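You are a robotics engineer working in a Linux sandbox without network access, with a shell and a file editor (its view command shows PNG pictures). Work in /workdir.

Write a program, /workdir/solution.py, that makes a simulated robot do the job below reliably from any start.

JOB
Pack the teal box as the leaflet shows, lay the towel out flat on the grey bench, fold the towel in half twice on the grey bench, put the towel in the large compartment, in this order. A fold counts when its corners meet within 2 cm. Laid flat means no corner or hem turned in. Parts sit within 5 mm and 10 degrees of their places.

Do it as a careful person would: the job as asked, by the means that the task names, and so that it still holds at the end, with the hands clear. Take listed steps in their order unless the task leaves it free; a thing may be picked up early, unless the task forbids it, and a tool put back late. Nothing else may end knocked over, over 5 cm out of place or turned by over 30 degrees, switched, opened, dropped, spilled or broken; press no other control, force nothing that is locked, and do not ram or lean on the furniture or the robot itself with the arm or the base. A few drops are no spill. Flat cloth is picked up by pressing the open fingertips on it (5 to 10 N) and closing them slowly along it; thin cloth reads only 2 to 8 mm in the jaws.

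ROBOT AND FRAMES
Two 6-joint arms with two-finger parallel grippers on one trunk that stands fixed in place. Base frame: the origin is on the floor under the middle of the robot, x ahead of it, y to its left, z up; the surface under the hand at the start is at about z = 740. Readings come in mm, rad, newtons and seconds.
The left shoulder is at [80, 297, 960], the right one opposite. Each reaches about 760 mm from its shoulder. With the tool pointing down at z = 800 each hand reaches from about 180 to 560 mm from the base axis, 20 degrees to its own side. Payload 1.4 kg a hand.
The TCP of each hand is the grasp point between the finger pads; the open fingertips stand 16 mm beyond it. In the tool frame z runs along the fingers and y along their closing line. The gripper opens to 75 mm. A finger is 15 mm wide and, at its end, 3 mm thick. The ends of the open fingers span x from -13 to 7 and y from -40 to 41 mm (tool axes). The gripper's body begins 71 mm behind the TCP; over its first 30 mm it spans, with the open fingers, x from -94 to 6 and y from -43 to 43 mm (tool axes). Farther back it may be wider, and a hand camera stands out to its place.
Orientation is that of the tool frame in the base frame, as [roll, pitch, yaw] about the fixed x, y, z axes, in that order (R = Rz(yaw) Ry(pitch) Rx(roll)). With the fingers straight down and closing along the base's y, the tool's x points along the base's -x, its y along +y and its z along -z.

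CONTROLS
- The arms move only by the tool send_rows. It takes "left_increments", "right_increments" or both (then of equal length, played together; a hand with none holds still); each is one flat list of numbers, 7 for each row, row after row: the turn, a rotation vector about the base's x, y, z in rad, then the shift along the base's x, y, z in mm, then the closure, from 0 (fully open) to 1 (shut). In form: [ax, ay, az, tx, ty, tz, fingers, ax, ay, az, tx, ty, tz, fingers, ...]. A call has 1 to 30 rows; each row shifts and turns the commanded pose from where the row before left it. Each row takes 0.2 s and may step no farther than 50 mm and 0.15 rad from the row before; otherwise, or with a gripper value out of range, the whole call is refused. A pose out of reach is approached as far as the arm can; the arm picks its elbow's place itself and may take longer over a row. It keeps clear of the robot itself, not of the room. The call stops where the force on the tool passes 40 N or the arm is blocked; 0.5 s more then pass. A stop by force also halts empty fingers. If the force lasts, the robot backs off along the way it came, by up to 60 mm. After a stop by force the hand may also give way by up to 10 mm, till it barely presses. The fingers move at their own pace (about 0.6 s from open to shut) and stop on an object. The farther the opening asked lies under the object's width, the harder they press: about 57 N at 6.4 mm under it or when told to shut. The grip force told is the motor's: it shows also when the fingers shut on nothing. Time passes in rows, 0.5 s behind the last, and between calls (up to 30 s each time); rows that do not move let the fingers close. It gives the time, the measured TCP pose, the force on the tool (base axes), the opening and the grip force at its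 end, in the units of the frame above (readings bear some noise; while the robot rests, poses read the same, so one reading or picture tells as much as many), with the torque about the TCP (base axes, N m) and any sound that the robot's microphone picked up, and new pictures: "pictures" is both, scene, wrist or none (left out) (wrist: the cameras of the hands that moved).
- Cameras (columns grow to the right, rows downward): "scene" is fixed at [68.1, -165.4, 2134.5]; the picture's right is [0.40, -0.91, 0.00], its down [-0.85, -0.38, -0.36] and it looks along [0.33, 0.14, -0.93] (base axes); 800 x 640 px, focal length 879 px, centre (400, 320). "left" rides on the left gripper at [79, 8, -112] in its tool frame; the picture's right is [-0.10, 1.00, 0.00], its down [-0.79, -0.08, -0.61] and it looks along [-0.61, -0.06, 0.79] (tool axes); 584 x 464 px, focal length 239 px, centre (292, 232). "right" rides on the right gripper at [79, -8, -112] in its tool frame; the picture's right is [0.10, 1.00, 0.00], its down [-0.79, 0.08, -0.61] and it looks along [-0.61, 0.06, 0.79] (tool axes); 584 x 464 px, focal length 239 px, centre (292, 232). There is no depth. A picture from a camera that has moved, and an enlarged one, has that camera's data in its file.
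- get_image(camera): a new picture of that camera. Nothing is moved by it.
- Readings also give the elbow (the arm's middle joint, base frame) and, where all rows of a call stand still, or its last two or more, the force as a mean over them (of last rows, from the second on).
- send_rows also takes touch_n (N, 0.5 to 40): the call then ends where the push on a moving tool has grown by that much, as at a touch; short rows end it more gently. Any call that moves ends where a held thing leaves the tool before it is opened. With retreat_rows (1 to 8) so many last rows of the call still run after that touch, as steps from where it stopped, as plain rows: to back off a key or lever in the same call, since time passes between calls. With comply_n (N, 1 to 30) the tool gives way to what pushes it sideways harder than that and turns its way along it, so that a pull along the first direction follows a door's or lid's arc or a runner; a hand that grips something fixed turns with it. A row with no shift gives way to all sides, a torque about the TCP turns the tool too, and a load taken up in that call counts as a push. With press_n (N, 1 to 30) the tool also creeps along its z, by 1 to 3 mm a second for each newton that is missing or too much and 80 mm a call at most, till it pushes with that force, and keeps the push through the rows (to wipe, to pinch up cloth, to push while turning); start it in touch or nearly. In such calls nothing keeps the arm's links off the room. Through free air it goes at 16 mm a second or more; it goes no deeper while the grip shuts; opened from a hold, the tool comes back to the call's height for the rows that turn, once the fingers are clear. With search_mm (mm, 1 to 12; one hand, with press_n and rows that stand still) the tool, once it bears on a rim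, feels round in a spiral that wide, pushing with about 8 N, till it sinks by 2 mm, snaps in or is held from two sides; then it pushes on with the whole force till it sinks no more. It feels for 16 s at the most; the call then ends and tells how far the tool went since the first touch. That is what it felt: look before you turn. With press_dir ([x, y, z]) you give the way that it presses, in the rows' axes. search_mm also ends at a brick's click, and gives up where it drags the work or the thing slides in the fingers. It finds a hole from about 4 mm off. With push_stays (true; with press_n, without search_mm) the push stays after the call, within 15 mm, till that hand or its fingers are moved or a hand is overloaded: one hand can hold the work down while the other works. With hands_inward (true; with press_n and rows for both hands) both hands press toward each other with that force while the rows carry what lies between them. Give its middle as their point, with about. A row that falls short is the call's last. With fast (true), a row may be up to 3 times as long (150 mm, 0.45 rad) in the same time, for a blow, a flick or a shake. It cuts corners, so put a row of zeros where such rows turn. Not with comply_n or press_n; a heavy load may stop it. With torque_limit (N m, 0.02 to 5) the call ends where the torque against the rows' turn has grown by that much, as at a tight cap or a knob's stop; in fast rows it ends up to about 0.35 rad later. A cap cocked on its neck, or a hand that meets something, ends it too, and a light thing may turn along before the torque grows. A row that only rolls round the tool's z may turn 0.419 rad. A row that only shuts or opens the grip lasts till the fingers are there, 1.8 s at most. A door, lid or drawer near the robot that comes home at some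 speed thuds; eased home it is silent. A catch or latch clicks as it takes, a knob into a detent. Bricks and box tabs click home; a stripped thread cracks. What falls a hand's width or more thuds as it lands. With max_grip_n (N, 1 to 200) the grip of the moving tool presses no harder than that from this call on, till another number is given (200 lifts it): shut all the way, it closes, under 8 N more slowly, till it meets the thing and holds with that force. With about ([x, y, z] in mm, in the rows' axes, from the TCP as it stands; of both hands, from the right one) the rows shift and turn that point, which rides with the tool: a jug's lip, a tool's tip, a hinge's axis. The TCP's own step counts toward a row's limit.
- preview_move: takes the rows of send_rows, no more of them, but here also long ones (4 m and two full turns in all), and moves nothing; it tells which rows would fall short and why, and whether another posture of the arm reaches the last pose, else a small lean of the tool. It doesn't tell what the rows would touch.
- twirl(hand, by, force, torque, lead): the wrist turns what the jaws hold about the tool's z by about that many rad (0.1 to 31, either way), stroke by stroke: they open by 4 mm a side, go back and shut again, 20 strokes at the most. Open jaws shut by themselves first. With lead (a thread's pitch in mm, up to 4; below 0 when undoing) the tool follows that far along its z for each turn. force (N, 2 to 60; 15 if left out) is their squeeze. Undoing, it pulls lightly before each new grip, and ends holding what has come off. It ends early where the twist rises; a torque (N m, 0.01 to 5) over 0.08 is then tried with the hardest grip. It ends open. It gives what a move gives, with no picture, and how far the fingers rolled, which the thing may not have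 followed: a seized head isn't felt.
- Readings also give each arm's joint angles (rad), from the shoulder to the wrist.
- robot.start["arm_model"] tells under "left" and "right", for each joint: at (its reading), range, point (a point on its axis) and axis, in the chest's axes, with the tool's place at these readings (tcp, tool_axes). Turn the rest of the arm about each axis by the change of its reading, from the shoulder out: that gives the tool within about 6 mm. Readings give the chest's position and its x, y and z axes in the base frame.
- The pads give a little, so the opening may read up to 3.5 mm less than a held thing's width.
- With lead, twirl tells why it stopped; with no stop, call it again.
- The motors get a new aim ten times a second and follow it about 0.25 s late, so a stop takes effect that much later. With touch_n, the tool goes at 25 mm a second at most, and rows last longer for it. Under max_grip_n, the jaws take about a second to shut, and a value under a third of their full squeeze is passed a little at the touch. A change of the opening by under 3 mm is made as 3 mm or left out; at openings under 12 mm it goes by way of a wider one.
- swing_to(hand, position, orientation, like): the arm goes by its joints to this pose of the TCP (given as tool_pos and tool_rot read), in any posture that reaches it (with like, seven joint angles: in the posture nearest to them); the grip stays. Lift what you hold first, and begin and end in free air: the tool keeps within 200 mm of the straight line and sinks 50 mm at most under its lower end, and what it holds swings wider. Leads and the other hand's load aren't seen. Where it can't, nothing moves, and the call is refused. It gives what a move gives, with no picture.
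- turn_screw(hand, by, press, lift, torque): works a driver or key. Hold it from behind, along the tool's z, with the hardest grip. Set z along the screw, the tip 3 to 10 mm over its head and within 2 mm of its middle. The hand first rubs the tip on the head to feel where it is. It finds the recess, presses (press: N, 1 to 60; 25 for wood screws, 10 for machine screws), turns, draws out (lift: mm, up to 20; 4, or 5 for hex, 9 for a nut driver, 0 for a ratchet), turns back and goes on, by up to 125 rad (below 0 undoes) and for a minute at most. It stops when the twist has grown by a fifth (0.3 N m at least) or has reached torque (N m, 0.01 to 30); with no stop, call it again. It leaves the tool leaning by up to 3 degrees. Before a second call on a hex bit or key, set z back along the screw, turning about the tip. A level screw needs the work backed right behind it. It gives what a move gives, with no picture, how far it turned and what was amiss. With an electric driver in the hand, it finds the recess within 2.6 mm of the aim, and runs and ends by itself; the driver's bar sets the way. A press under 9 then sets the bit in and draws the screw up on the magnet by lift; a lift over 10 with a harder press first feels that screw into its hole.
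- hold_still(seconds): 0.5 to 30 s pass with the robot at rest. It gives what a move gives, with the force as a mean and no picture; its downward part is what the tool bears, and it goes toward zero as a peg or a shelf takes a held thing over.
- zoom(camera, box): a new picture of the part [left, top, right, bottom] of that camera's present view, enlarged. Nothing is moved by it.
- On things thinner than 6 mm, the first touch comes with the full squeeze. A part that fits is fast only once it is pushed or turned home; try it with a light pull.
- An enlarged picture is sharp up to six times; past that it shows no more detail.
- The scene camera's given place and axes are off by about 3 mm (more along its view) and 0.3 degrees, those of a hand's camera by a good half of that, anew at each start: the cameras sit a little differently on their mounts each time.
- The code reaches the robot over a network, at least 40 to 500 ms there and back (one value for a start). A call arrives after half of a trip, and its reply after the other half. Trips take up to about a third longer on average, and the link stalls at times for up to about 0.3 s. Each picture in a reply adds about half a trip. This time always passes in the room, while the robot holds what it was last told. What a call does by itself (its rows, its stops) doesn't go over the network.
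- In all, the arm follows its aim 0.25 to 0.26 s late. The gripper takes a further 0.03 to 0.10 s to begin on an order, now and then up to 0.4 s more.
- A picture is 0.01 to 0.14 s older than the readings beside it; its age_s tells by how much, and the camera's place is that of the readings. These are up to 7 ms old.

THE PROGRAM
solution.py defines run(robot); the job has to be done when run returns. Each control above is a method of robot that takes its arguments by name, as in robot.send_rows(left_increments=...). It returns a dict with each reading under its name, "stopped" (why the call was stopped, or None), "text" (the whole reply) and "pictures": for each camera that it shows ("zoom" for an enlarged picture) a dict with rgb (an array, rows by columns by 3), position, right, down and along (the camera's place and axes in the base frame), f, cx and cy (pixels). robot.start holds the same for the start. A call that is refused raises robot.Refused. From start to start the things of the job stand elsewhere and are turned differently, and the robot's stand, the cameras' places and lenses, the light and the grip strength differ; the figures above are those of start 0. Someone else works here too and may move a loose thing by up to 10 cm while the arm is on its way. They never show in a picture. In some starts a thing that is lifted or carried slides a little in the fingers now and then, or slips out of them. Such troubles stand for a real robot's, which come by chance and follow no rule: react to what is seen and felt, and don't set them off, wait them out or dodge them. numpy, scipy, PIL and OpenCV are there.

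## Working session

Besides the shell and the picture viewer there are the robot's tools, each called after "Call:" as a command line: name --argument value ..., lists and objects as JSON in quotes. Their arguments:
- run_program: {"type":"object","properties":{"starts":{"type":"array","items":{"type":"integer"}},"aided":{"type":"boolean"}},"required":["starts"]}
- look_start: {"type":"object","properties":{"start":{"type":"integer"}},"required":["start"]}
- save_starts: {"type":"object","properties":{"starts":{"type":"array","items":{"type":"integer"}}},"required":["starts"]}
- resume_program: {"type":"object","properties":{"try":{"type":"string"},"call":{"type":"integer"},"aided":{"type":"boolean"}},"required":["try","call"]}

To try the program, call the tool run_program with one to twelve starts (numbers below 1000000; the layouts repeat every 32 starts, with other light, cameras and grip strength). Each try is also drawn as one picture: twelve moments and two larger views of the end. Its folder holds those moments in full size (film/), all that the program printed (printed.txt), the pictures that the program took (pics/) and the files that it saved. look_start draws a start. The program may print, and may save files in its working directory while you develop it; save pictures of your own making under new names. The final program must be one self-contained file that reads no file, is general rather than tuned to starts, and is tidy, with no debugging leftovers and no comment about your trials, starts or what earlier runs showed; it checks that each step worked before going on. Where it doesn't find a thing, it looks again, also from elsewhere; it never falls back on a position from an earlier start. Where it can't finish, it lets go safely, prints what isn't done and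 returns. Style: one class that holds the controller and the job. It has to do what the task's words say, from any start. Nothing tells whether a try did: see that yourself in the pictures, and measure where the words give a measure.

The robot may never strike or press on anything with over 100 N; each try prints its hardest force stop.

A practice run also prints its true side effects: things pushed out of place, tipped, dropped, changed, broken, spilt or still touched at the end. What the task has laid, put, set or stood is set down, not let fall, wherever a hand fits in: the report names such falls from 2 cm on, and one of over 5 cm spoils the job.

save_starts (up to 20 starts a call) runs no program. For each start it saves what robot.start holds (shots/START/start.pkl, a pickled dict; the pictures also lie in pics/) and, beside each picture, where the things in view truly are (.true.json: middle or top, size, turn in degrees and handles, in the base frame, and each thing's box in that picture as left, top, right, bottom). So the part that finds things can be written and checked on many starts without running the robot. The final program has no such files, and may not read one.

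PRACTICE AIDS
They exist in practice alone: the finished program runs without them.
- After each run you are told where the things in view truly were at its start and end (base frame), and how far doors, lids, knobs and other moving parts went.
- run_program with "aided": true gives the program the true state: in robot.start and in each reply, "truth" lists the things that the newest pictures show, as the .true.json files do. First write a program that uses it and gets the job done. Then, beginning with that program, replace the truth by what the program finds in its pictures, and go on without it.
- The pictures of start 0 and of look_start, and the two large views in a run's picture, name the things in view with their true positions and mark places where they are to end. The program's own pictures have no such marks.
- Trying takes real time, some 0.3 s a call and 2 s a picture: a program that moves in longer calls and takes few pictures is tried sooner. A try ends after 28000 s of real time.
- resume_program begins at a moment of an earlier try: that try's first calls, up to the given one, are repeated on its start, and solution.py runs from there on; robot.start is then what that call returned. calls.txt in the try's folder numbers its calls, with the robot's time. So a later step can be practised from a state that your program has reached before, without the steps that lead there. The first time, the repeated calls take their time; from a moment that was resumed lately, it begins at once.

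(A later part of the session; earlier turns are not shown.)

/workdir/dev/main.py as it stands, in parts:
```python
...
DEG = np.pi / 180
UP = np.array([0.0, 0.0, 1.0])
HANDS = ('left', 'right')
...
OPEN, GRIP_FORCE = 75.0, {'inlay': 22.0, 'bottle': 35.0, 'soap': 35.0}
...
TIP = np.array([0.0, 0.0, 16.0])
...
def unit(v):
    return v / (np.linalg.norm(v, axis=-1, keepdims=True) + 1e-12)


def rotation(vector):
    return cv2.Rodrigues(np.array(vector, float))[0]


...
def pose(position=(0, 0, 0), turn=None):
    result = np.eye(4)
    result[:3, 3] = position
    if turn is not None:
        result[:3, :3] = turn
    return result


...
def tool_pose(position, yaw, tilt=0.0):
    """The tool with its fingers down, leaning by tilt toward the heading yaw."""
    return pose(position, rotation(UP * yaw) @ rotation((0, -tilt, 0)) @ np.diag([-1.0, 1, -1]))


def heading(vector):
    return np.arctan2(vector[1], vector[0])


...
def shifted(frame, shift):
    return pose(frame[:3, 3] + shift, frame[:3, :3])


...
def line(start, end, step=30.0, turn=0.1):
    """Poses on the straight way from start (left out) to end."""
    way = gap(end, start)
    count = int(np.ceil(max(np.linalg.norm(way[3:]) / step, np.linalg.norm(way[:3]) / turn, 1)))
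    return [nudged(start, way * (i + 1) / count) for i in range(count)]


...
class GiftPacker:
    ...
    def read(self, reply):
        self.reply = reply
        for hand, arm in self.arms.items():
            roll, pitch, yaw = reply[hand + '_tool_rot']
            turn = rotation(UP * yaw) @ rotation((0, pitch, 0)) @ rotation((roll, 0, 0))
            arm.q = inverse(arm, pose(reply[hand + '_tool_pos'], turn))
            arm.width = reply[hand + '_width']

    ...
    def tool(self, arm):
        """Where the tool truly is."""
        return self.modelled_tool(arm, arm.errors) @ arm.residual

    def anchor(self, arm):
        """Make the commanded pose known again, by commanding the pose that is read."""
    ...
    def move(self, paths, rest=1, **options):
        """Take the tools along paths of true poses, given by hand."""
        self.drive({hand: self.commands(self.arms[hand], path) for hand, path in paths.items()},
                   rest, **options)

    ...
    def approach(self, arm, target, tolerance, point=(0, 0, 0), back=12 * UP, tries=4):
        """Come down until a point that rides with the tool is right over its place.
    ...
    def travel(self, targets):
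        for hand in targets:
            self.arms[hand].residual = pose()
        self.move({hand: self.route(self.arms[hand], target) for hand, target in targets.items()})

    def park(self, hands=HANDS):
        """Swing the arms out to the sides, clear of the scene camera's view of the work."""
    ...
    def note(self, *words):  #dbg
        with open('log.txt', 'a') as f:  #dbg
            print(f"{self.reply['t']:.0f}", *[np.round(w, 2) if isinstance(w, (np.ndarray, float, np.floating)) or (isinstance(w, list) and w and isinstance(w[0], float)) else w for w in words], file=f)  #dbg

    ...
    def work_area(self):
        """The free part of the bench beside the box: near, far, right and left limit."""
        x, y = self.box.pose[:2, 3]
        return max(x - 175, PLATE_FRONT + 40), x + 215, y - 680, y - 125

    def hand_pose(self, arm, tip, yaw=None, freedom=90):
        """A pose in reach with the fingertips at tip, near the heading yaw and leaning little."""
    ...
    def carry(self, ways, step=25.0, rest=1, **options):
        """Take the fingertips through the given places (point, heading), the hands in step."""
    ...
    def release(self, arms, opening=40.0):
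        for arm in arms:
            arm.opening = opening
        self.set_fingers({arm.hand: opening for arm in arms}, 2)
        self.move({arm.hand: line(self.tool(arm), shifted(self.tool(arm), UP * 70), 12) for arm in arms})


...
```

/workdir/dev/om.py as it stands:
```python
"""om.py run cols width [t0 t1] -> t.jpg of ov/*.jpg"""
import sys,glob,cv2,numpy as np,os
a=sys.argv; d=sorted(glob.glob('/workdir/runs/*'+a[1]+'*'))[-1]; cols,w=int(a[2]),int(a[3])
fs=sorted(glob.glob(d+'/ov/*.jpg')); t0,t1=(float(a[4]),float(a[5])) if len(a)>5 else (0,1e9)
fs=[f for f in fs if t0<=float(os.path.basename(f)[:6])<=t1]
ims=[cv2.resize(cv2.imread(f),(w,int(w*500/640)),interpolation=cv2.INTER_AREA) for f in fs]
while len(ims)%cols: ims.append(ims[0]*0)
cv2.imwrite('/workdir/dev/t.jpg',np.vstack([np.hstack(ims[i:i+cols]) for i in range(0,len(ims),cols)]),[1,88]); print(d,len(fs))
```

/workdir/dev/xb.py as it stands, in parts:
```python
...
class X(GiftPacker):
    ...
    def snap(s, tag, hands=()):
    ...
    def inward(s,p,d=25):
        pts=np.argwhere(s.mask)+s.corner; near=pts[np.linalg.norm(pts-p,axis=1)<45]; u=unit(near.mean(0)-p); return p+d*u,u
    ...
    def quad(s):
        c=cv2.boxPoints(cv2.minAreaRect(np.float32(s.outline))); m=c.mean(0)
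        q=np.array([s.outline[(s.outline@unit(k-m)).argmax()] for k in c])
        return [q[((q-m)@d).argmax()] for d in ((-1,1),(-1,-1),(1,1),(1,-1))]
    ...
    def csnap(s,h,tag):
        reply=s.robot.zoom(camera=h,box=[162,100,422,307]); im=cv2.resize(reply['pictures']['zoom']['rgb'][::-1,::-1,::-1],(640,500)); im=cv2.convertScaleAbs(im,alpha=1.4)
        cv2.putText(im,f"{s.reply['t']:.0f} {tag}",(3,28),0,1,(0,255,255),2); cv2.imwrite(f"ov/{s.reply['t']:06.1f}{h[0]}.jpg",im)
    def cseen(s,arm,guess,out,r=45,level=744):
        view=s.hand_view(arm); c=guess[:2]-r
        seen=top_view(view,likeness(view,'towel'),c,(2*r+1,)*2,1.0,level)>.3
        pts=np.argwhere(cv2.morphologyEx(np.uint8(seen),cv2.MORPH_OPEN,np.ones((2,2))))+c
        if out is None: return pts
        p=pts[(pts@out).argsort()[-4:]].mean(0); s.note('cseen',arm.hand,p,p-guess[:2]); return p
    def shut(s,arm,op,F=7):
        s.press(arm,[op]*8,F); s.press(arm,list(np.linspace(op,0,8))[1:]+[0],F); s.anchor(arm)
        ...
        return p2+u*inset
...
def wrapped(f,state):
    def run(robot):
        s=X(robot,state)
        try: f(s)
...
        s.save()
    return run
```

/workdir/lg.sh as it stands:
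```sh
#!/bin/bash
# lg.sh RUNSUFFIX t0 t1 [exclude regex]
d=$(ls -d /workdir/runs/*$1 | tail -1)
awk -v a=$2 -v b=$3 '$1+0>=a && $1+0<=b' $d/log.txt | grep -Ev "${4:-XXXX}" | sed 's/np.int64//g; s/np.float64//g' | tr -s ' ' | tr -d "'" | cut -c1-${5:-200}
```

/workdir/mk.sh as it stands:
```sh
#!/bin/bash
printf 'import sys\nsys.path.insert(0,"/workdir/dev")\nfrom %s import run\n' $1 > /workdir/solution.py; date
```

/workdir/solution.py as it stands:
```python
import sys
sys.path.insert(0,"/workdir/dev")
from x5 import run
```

Call:
resume_program --try "023_start0" --call 371 --aided true

```text
start 0: the program ran to its end; ended at 902 s after 68 calls; force stops 0; side effects: none; picture: runs/025_start0/film.png
truly, at the start (base frame, mm): foam inlay middle [635.0, 134.0, 750.0], turned 85.0 degrees; orange lotion bottle middle [376.0, 214.0, 772.0], turned 136.0 degrees; blue lotion bottle middle [534.0, 235.0, 772.0], turned -24.0 degrees; green lotion bottle middle [272.0, 22.0, 772.0], turned -104.0 degrees; red lotion bottle middle [483.0, 174.0, 772.0], turned 137.0 degrees; purple wrapped soap middle [333.0, 145.0, 762.0], turned 62.0 degrees; pink wrapped soap middle [491.0, 114.0, 762.0], turned 138.0 degrees; cream wrapped soap middle [290.0, 210.0, 762.0], turned 22.0 degrees; towel middle [428.0, -43.0, 762.0], its own corners [[413.0, 33.0, 766.0], [473.0, -33.0, 743.0], [455.0, 34.0, 743.0], [333.0, -156.0, 744.0]], 27% lying open; grey bench top [595.0, -230.0, 740.0], turned -90.0 degrees; large compartment top [392.0, 380.0, 744.0], turned -90.0 degrees; teal box middle [440.0, 380.0, 758.0], turned -90.0 degrees; pink sample box middle [445.0, 605.0, 748.0], turned 0.0 degrees; white mailer right inner wall middle [310.0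, 621.0, 741.0], turned to 0.0 degrees (shut 90.0, open 0.0)
truly, at the end (base frame, mm): foam inlay middle [538.0, 378.0, 754.0], turned -90.0 degrees; orange lotion bottle middle [559.0, 448.0, 776.0], turned 106.0 degrees; blue lotion bottle middle [560.0, 403.0, 776.0], turned -8.0 degrees; green lotion bottle middle [558.0, 354.0, 776.0], turned 15.0 degrees; red lotion bottle middle [558.0, 308.0, 776.0], turned -177.0 degrees; purple wrapped soap middle [516.0, 441.0, 766.0], turned 90.0 degrees; pink wrapped soap middle [517.0, 378.0, 766.0], turned 90.0 degrees; cream wrapped soap middle [516.0, 315.0, 766.0], turned 90.0 degrees; towel middle [434.0, 8.0, 756.0], its own corners [[383.0, 72.0, 743.0], [425.0, 93.0, 743.0], [389.0, 70.0, 745.0], [367.0, 67.0, 743.0]], 26% lying open; grey bench top [595.0, -230.0, 740.0], turned -90.0 degrees; large compartment top [390.0, 379.0, 744.0], turned -90.0 degrees; white mailer right inner wall middle [310.0, 621.0, 741.0], turned to 0.0 degrees (shut 90.0, open 0.0); white mailer right wall top middle [310.0, 655.0, 741.0], turned to 0.0 degrees (shut 90.0, open 0.0); white mailer right outer wall middle [310.0, 690.0, 741.0], turned to -0.0 degrees (shut 90.0, open 0.0); white mailer right back ear middle [396.0, 700.0, 741.0], turned to 0.0 degrees (shut 90.0, open 0.0); pink sample box middle [445.0, 605.0, 748.0], turned 0.0 degrees
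truly, parts that move: white mailer right inner wall turns from 90 (shut) to 0 (open) degrees: 0 at the start, 0 to 0 on the way, 0 at the end; white mailer right front ear turns from 90 (shut) to 0 (open) degrees: -0 at the start, -0 to -0 on the way, -0 at the end; white mailer right wall top turns from 90 (shut) to 0 (open) degrees: 0 at the start, 0 to 0 on the way, 0 at the end; white mailer right outer wall turns from 90 (shut) to 0 (open) degrees: -0 at the start, -0 to -0 on the way, -0 at the end; white mailer front wall turns from 90 (shut) to 0 (open) degrees: 0 at the start, 0 to 0 on the way, 0 at the end; white mailer right back ear turns from 90 (shut) to 0 (open) degrees: 0 at the start, 0 to 0 on the way, 0 at the end
```

```bash
cd /workdir; ./lg.sh 025_start0 0 9999 'approach'; python dev/om.py 025 4 450
```

```text
742 cseen left [411.8 151.6] [-0.5 -1.8]
747 press left [424.7 129.8 742.2] 63.7 [-0.7 -0.5 6.4] None
751 press left [425.9 130.8 741.5] 4.2 [-1. 0. 8.1] None
757 cseen right [ 346.8 -115.6] [-5.5 23. ]
762 press right [ 369.6 -100.7 741.8] 64.0 [-1.7 -2.2 5.2] None
771 press right [ 376.4 -104. 741.2] 8.0 [-1.5 -2. 7.5] None
795 TOWEL flat [[558.0, 124.0, 743.0], [557.0, -173.0, 747.0], [272.0, -164.0, 744.0], [277.0, 124.0, 748.0]] 0.97 751.0 84259
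802 cseen left [274.8 117.6] [-1.5 -1.8]
807 press left [292.1 101.5 742.7] 63.7 [-0.7 -0.8 8.2] None
810 press left [296.2 104.1 742.2] 4.2 [-0.2 0.5 9.1] None
817 cseen right [ 253.8 -154.6] [-14.5 16. ]
822 press right [ 272.2 -141.3 742.2] 64.0 [-0.5 -0.4 8.7] None
825 press right [ 278.3 -146.9 742.5] 4.5 [1.1 0.2 9.3] None
836 TOWEL z1 [[347.0, 123.0, 743.0], [362.0, -175.0, 747.0], [469.0, -154.0, 882.0], [464.0, 112.0, 893.0]] 0.55 904.0 58524
839 TOWEL z2 [[347.0, 123.0, 743.0], [362.0, -175.0, 747.0], [371.0, -155.0, 802.0], [365.0, 110.0, 815.0]] 0.46 823.0 24009
839 cseen left [343.8 116.9] [43.5 -3. ]
839 cseen right [ 355.3 -176.6] [55. 3.5]
844 TOWEL z3 [[347.0, 123.0, 743.0], [362.0, -174.0, 747.0], [373.0, -155.0, 756.0], [357.0, 110.0, 771.0]] 0.46 779.0 21158
844 tips [367.3 91.9 755.6] [ 376.5 -154.4 754.2]
854 TOWEL half [[348.0, 124.0, 743.0], [362.0, -175.0, 747.0], [357.0, -151.0, 748.0], [341.0, 111.0, 752.0]] 0.47 777.0 41540
865 press left [412.4 97.5 742.9] 60.2 [-1.3 0.3 4.9] None
873 press left [415.7 87.6 744.7] 7.3 [ 0.2 -1.8 10.2] None
879 TOWEL hang [[391.0, 138.0, 1022.0], [401.0, 138.0, 782.0], [384.0, 105.0, 778.0], [371.0, 147.0, 1010.0]] 0.1 1078.0 12195
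884 TOWEL z1 [[400.0, -59.0, 848.0], [419.0, 89.0, 743.0], [385.0, 65.0, 745.0], [372.0, -54.0, 831.0]] 0.3 909.0 4526
887 TOWEL z2 [[389.0, 24.0, 784.0], [420.0, 88.0, 743.0], [385.0, 65.0, 745.0], [370.0, 18.0, 771.0]] 0.27 833.0 12016
887 edge 80.88
902 TOWEL quarter [[383.0, 72.0, 743.0], [425.0, 93.0, 743.0], [389.0, 70.0, 745.0], [367.0, 67.0, 743.0]] 0.26 794.0 23214
/workdir/runs/025_start0 16
```

View /workdir/dev/t.jpg

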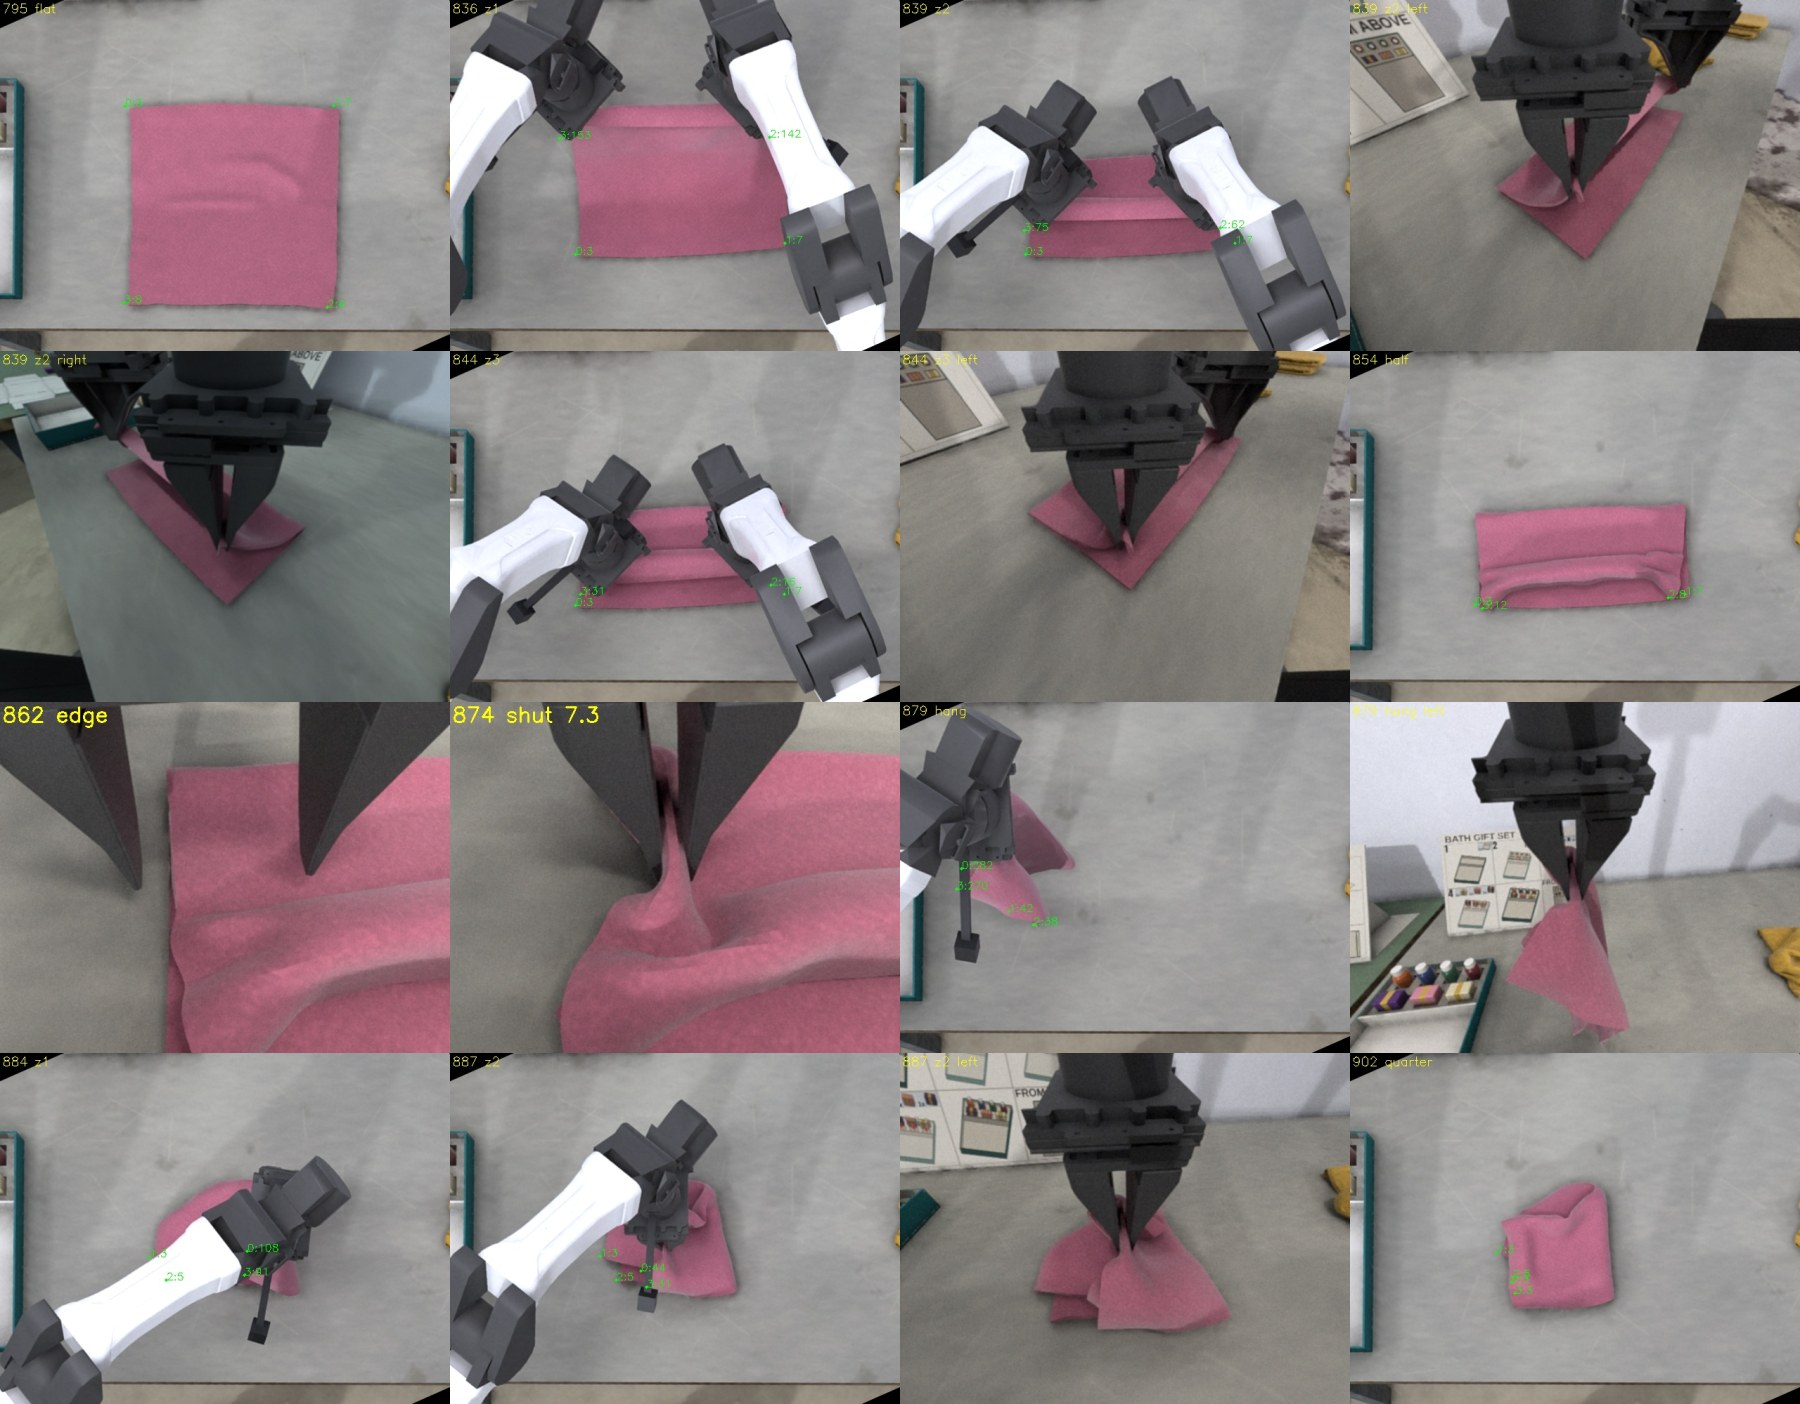

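```bash
cd /workdir; python - <<'E'
s=open('dev/xb.py').read()
s=s.replace("    def save(","""    def press2(s,arms,ops,F=7):
        rows=[v for o in ops for v in (0,0,0,0,0,0,1-o/OPEN)]
        s.read(s.robot.send_rows(**{a.hand+'_increments':rows for a in arms},press_n=F,press_dir=[0,0,-1],max_grip_n=200))
        for a in arms: a.opening=ops[-1]; s.note('press',a.hand,s.tip(a),a.width,s.reply[a.hand+'_ft_force'],s.reply['stopped'])
    def scoop2(s,ps,us,inset=22,op=60):
        A=[s.arms[h] for h in HANDS]; T=[]
        for a,p,u in zip(A,ps,us): a.opening=op; T.append(s.hand_pose(a,np.r_[p+u*inset,743],heading(u),20))
        s.travel({a.hand:shifted(t,UP*50) for a,t in zip(A,T)}); G=[]
        for a,p,u,t in zip(A,ps,us,T):
            p2=s.cseen(a,p,-u); s.approach(a,shifted(t,np.r_[p2-p,12]),3.0,tries=2); G.append(p2+u*inset)
        s.press2(A,[op]*8); s.press2(A,list(np.linspace(op,0,8))[1:]+[0])
        for a in A: s.anchor(a)
        return G
    def lean_move(s,arm,pts,step=12):
        path=[]; last=s.tool(arm)@pose(TIP)
        for tip,yaw,lean in pts:
            t=pose(tip,rotation(lean)@tool_pose(tip,yaw,0)[:3,:3]); path+=line(last,t,step); last=t
        s.move({arm.hand:[t@pose(-TIP) for t in path]})
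    def save(""")
open('dev/xb.py','w').write(s)
E
cat > dev/x6.py <<'E'
from xb import *
S=(('left',1),('right',-1))
def f(s):
    L,R=s.arms['left'],s.arms['right']; n,fa,r,l=s.work_area(); my=(r+l)/2
    q=s.quad(); gs=s.scoop2(q[:2],[s.inward(p)[1] for p in q[:2]]); s.snap('pinched')
    ts=[q[2]+(-15,-15),q[3]+(-15,15)]
    s.carry({h:[((*(g*.93+t*.07),775),-k*.78),((*(g*.5+t*.5),865),-k*1.0),((*(g*.2+t*.8),812),-k*1.4)] for (h,k),g,t in zip(S,gs,ts)},15); s.snap('z2',HANDS)
    cs=[s.cseen(s.arms[h],c,unit(np.array([1.,k])),30) for (h,k),c in zip(S,q[2:])]
    s.carry({h:[((*(c+(-20,-k*15)),775),-k*1.6),((*(c+(-12,-k*15)),756),-k*1.6)] for (h,k),c in zip(S,cs)},6); s.snap('z3',['left'])
    s.note('tips',s.tip(L),s.tip(R))
    s.release([L,R],50); s.park(); s.snap('half')
    q=s.quad(); p=(q[0]+q[2])/2; e=(q[1]+q[3])/2; u=unit(e-p); yaw=heading(u)+np.pi/2; op=44; ax=np.r_[-u[1],u[0],0]
    L.opening=op; tip=np.r_[p+u*(op/2-10),743]; target=pose(tip,rotation(ax*-7*DEG)@tool_pose(tip,yaw,0)[:3,:3])@pose(-TIP)
    s.travel({'left':shifted(target,UP*50)}); s.approach(L,shifted(target,UP*14),3,tries=2)
    s.shut(L,op); s.csnap('left',f'shut {L.width}')
    g=s.tip(L)[:2]; t=e-u*25
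    s.lean_move(L,[((*(g*.93+t*.07),775),yaw,ax*0),((*(g+t)/2,865),yaw,ax*0)]); s.snap('z1',['left'])
    s.lean_move(L,[((*(g*.15+t*.85),805),yaw,ax*0),((*t,765),yaw,ax*0)]); s.snap('z2',['left'])
    s.release([L],60); s.park(); s.snap('quarter')
run=wrapped(f,'025_start0/st_795.pkl')
E
./mk.sh x6; grep -n "79[456]\.[0-9] s" runs/025_start0/calls.txt
```

```text
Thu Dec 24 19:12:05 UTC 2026
389:389 795.3 s send_rows
390:390 795.5 s zoom
```

```bash
cd /workdir; ls; cat solution.py; cat dev/xb.py; cat dev/x6.py
```

```text
build.sh
dev
lg.sh
mk.sh
pics
runs
shots
solution.py
src
start0
import sys
sys.path.insert(0,"/workdir/dev")
from x6 import run
from main import *
import main, pickle, os, traceback, glob
np.set_printoptions(precision=1, suppress=True, linewidth=200)
class X(GiftPacker):
    def __init__(s, robot, state):
        import __main__
        vars(s).update(scene_lift=0.0); vars(s).update(pickle.load(open(glob.glob(f'/workdir/runs/{state}' if '/' in state else f'/workdir/runs/{state}*/state.pkl')[0],'rb'))); s.robot=robot; s.read(robot.start); s.scene_view()
        os.makedirs('ov',exist_ok=True)
    def snap(s, tag, hands=()):
        n,f,r,l=s.work_area()
        pts=np.array([(x,y,z) for x in (n-40,f+30) for y in (r,l+30) for z in (740,)])
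        pixels, whole = project(s.scene, pts), s.scene.size
        size = whole * np.clip(((pixels.max(0) - pixels.min(0)) / whole).max(), 1 / 6, 1)
        low = np.clip((pixels.max(0) + pixels.min(0) - size) / 2, 0, whole - size)
        reply = s.robot.zoom(camera='scene', box=[round(v) for v in (*low, *(low + size))])
        v = make_view(reply['pictures']['zoom'], s.scene.gains); v.pose[2,3]+=s.scene_lift
        s.T=next((t for t in reply.get('truth') or [] if t['name']=='towel'),None)
        s.corner=np.array([n-50,r-30]); shape=(500,640)
        top=top_view(v,v.image,s.corner,shape,1.0,743); m=top_view(v,likeness(v,'towel'),s.corner,shape,1.0,743)>0.3
        k,lab,st,_=cv2.connectedComponentsWithStats(np.uint8(m)); s.mask=lab==1+st[1:,4].argmax()
        s.outline=max(cv2.findContours(np.uint8(s.mask),cv2.RETR_EXTERNAL,cv2.CHAIN_APPROX_NONE)[0],key=len)[:,0,::-1]+s.corner
        im=np.uint8(np.clip(top[::-1,::-1,::-1]*1.35,0,255)).copy()
        if s.T:
            for i,c in enumerate(s.T['own_corners']):
                u=cast(v,project(v,np.array(c)),743)[:2]-s.corner; u=(int(shape[1]-1-u[1]),int(shape[0]-1-u[0])); cv2.circle(im,u,2,(0,255,0),-1); cv2.putText(im,f'{i}:{c[2]-740:.0f}',u,0,.5,(0,255,0),1)
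            s.note('TOWEL',tag,s.T['own_corners'],s.T['lies_open'],s.T['top_z'],int(s.mask.sum()))
        cv2.putText(im,f"{s.reply['t']:.0f} {tag}",(3,18),0,.6,(0,255,255),1)
        cv2.imwrite(f"ov/{s.reply['t']:06.1f}.jpg",im)
        s.save(f"st_{s.reply['t']:.0f}.pkl")
        for h in hands: s.hsnap(h,tag)
    def hsnap(s,h,tag):
        reply=s.robot.get_image(camera=h); im=cv2.resize(reply['pictures'][h]['rgb'][::-1,::-1,::-1],(640,500)); im=cv2.convertScaleAbs(im,alpha=1.2)
        cv2.putText(im,f"{s.reply['t']:.0f} {tag} {h}",(3,18),0,.6,(0,255,255),1); cv2.imwrite(f"ov/{s.reply['t']:06.1f}{h[0]}.jpg",im)
    def inward(s,p,d=25):
        pts=np.argwhere(s.mask)+s.corner; near=pts[np.linalg.norm(pts-p,axis=1)<45]; u=unit(near.mean(0)-p); return p+d*u,u
    def yaw_for(s,arm,p,u):
        rad=heading(np.r_[p,0]-arm.base); return rad+wrap(2*(heading(u)-rad))/2
    def quad(s):
        c=cv2.boxPoints(cv2.minAreaRect(np.float32(s.outline))); m=c.mean(0)
        q=np.array([s.outline[(s.outline@unit(k-m)).argmax()] for k in c])
        return [q[((q-m)@d).argmax()] for d in ((-1,1),(-1,-1),(1,1),(1,-1))]
    def sight(s,arm,spot):
        if not hasattr(arm,'gains'): arm.gains=None
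        view=s.hand_view(arm); c=np.round(spot[:2])-50
        seen=top_view(view,likeness(view,'towel'),c,(101,101),1.0,743)
        pts=np.c_[np.argwhere(np.ones((101,101)))+c,np.full(101*101,743.)]; px=project(view,pts)
        ok=~hidden(pts,view.pose[:3,3],hand_blocks(s.tool(arm),arm.width))&(px>0).all(1)&(px<view.size-1).all(1)
        ok=np.float32(ok.reshape(101,101)); i,j=np.int32(c-s.corner)-20+50
        exp=np.float32(np.pad(s.mask,50))[i:i+141,j:j+141]
        sc=cv2.matchTemplate(exp,np.float32(seen>.3),cv2.TM_SQDIFF,mask=ok); d=np.indices(sc.shape)-20; sc=sc+0.5*(d**2).sum(0)
        k=np.array(np.unravel_index(sc.argmin(),sc.shape))-20
        s.note('sight',arm.hand,k,float(sc.min()),float(sc[20,20]),float(ok.mean()))
        return np.r_[k,0]
    def csnap(s,h,tag):
        reply=s.robot.zoom(camera=h,box=[162,100,422,307]); im=cv2.resize(reply['pictures']['zoom']['rgb'][::-1,::-1,::-1],(640,500)); im=cv2.convertScaleAbs(im,alpha=1.4)
        cv2.putText(im,f"{s.reply['t']:.0f} {tag}",(3,28),0,1,(0,255,255),2); cv2.imwrite(f"ov/{s.reply['t']:06.1f}{h[0]}.jpg",im)
    def cseen(s,arm,guess,out,r=45,level=744):
        view=s.hand_view(arm); c=guess[:2]-r
        seen=top_view(view,likeness(view,'towel'),c,(2*r+1,)*2,1.0,level)>.3
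        pts=np.argwhere(cv2.morphologyEx(np.uint8(seen),cv2.MORPH_OPEN,np.ones((2,2))))+c
        if out is None: return pts
        p=pts[(pts@out).argsort()[-4:]].mean(0); s.note('cseen',arm.hand,p,p-guess[:2]); return p
    def shut(s,arm,op,F=7):
        s.press(arm,[op]*8,F); s.press(arm,list(np.linspace(op,0,8))[1:]+[0],F); s.anchor(arm)
    def scoop(s,arm,p,u,inset=24,op=64,level=744,tag=''):
        arm.opening=op; target=s.hand_pose(arm,np.r_[p+u*inset,743],heading(u),20)
        s.travel({arm.hand:shifted(target,UP*50)})
        p2=s.cseen(arm,p,-u,level=level); target=shifted(target,np.r_[p2-p,0])
        s.approach(arm,shifted(target,UP*12),3.0,tries=2); s.shut(arm,op)
        return p2+u*inset
    def press2(s,arms,ops,F=7):
        rows=[v for o in ops for v in (0,0,0,0,0,0,1-o/OPEN)]
        s.read(s.robot.send_rows(**{a.hand+'_increments':rows for a in arms},press_n=F,press_dir=[0,0,-1],max_grip_n=200))
        for a in arms: a.opening=ops[-1]; s.note('press',a.hand,s.tip(a),a.width,s.reply[a.hand+'_ft_force'],s.reply['stopped'])
    def scoop2(s,ps,us,inset=22,op=60):
        A=[s.arms[h] for h in HANDS]; T=[]
        for a,p,u in zip(A,ps,us): a.opening=op; T.append(s.hand_pose(a,np.r_[p+u*inset,743],heading(u),20))
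        s.travel({a.hand:shifted(t,UP*50) for a,t in zip(A,T)}); G=[]
        for a,p,u,t in zip(A,ps,us,T):
            p2=s.cseen(a,p,-u); s.approach(a,shifted(t,np.r_[p2-p,12]),3.0,tries=2); G.append(p2+u*inset)
        s.press2(A,[op]*8); s.press2(A,list(np.linspace(op,0,8))[1:]+[0])
        for a in A: s.anchor(a)
        return G
    def lean_move(s,arm,pts,step=12):
        path=[]; last=s.tool(arm)@pose(TIP)
        for tip,yaw,lean in pts:
            t=pose(tip,rotation(lean)@tool_pose(tip,yaw,0)[:3,:3]); path+=line(last,t,step); last=t
        s.move({arm.hand:[t@pose(-TIP) for t in path]})
    def save(s,name='state.pkl'): pickle.dump({k: v for k, v in vars(s).items() if k not in ('robot', 'reply', 'scene')}, open(name, 'wb'))
def wrapped(f,state):
    def run(robot):
        s=X(robot,state)
        try: f(s)
        except Exception as e: print(repr(e),traceback.extract_tb(e.__traceback__)[-1]); s.note(traceback.format_exc())
        s.save()
    return run
from xb import *
S=(('left',1),('right',-1))
def f(s):
    L,R=s.arms['left'],s.arms['right']; n,fa,r,l=s.work_area(); my=(r+l)/2
    q=s.quad(); gs=s.scoop2(q[:2],[s.inward(p)[1] for p in q[:2]]); s.snap('pinched')
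    ts=[q[2]+(-15,-15),q[3]+(-15,15)]
    s.carry({h:[((*(g*.93+t*.07),775),-k*.78),((*(g*.5+t*.5),865),-k*1.0),((*(g*.2+t*.8),812),-k*1.4)] for (h,k),g,t in zip(S,gs,ts)},15); s.snap('z2',HANDS)
    cs=[s.cseen(s.arms[h],c,unit(np.array([1.,k])),30) for (h,k),c in zip(S,q[2:])]
    s.carry({h:[((*(c+(-20,-k*15)),775),-k*1.6),((*(c+(-12,-k*15)),756),-k*1.6)] for (h,k),c in zip(S,cs)},6); s.snap('z3',['left'])
    s.note('tips',s.tip(L),s.tip(R))
    s.release([L,R],50); s.park(); s.snap('half')
    q=s.quad(); p=(q[0]+q[2])/2; e=(q[1]+q[3])/2; u=unit(e-p); yaw=heading(u)+np.pi/2; op=44; ax=np.r_[-u[1],u[0],0]
    L.opening=op; tip=np.r_[p+u*(op/2-10),743]; target=pose(tip,rotation(ax*-7*DEG)@tool_pose(tip,yaw,0)[:3,:3])@pose(-TIP)
    s.travel({'left':shifted(target,UP*50)}); s.approach(L,shifted(target,UP*14),3,tries=2)
    s.shut(L,op); s.csnap('left',f'shut {L.width}')
    g=s.tip(L)[:2]; t=e-u*25
    s.lean_move(L,[((*(g*.93+t*.07),775),yaw,ax*0),((*(g+t)/2,865),yaw,ax*0)]); s.snap('z1',['left'])
    s.lean_move(L,[((*(g*.15+t*.85),805),yaw,ax*0),((*t,765),yaw,ax*0)]); s.snap('z2',['left'])
    s.release([L],60); s.park(); s.snap('quarter')
run=wrapped(f,'025_start0/st_795.pkl')
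```

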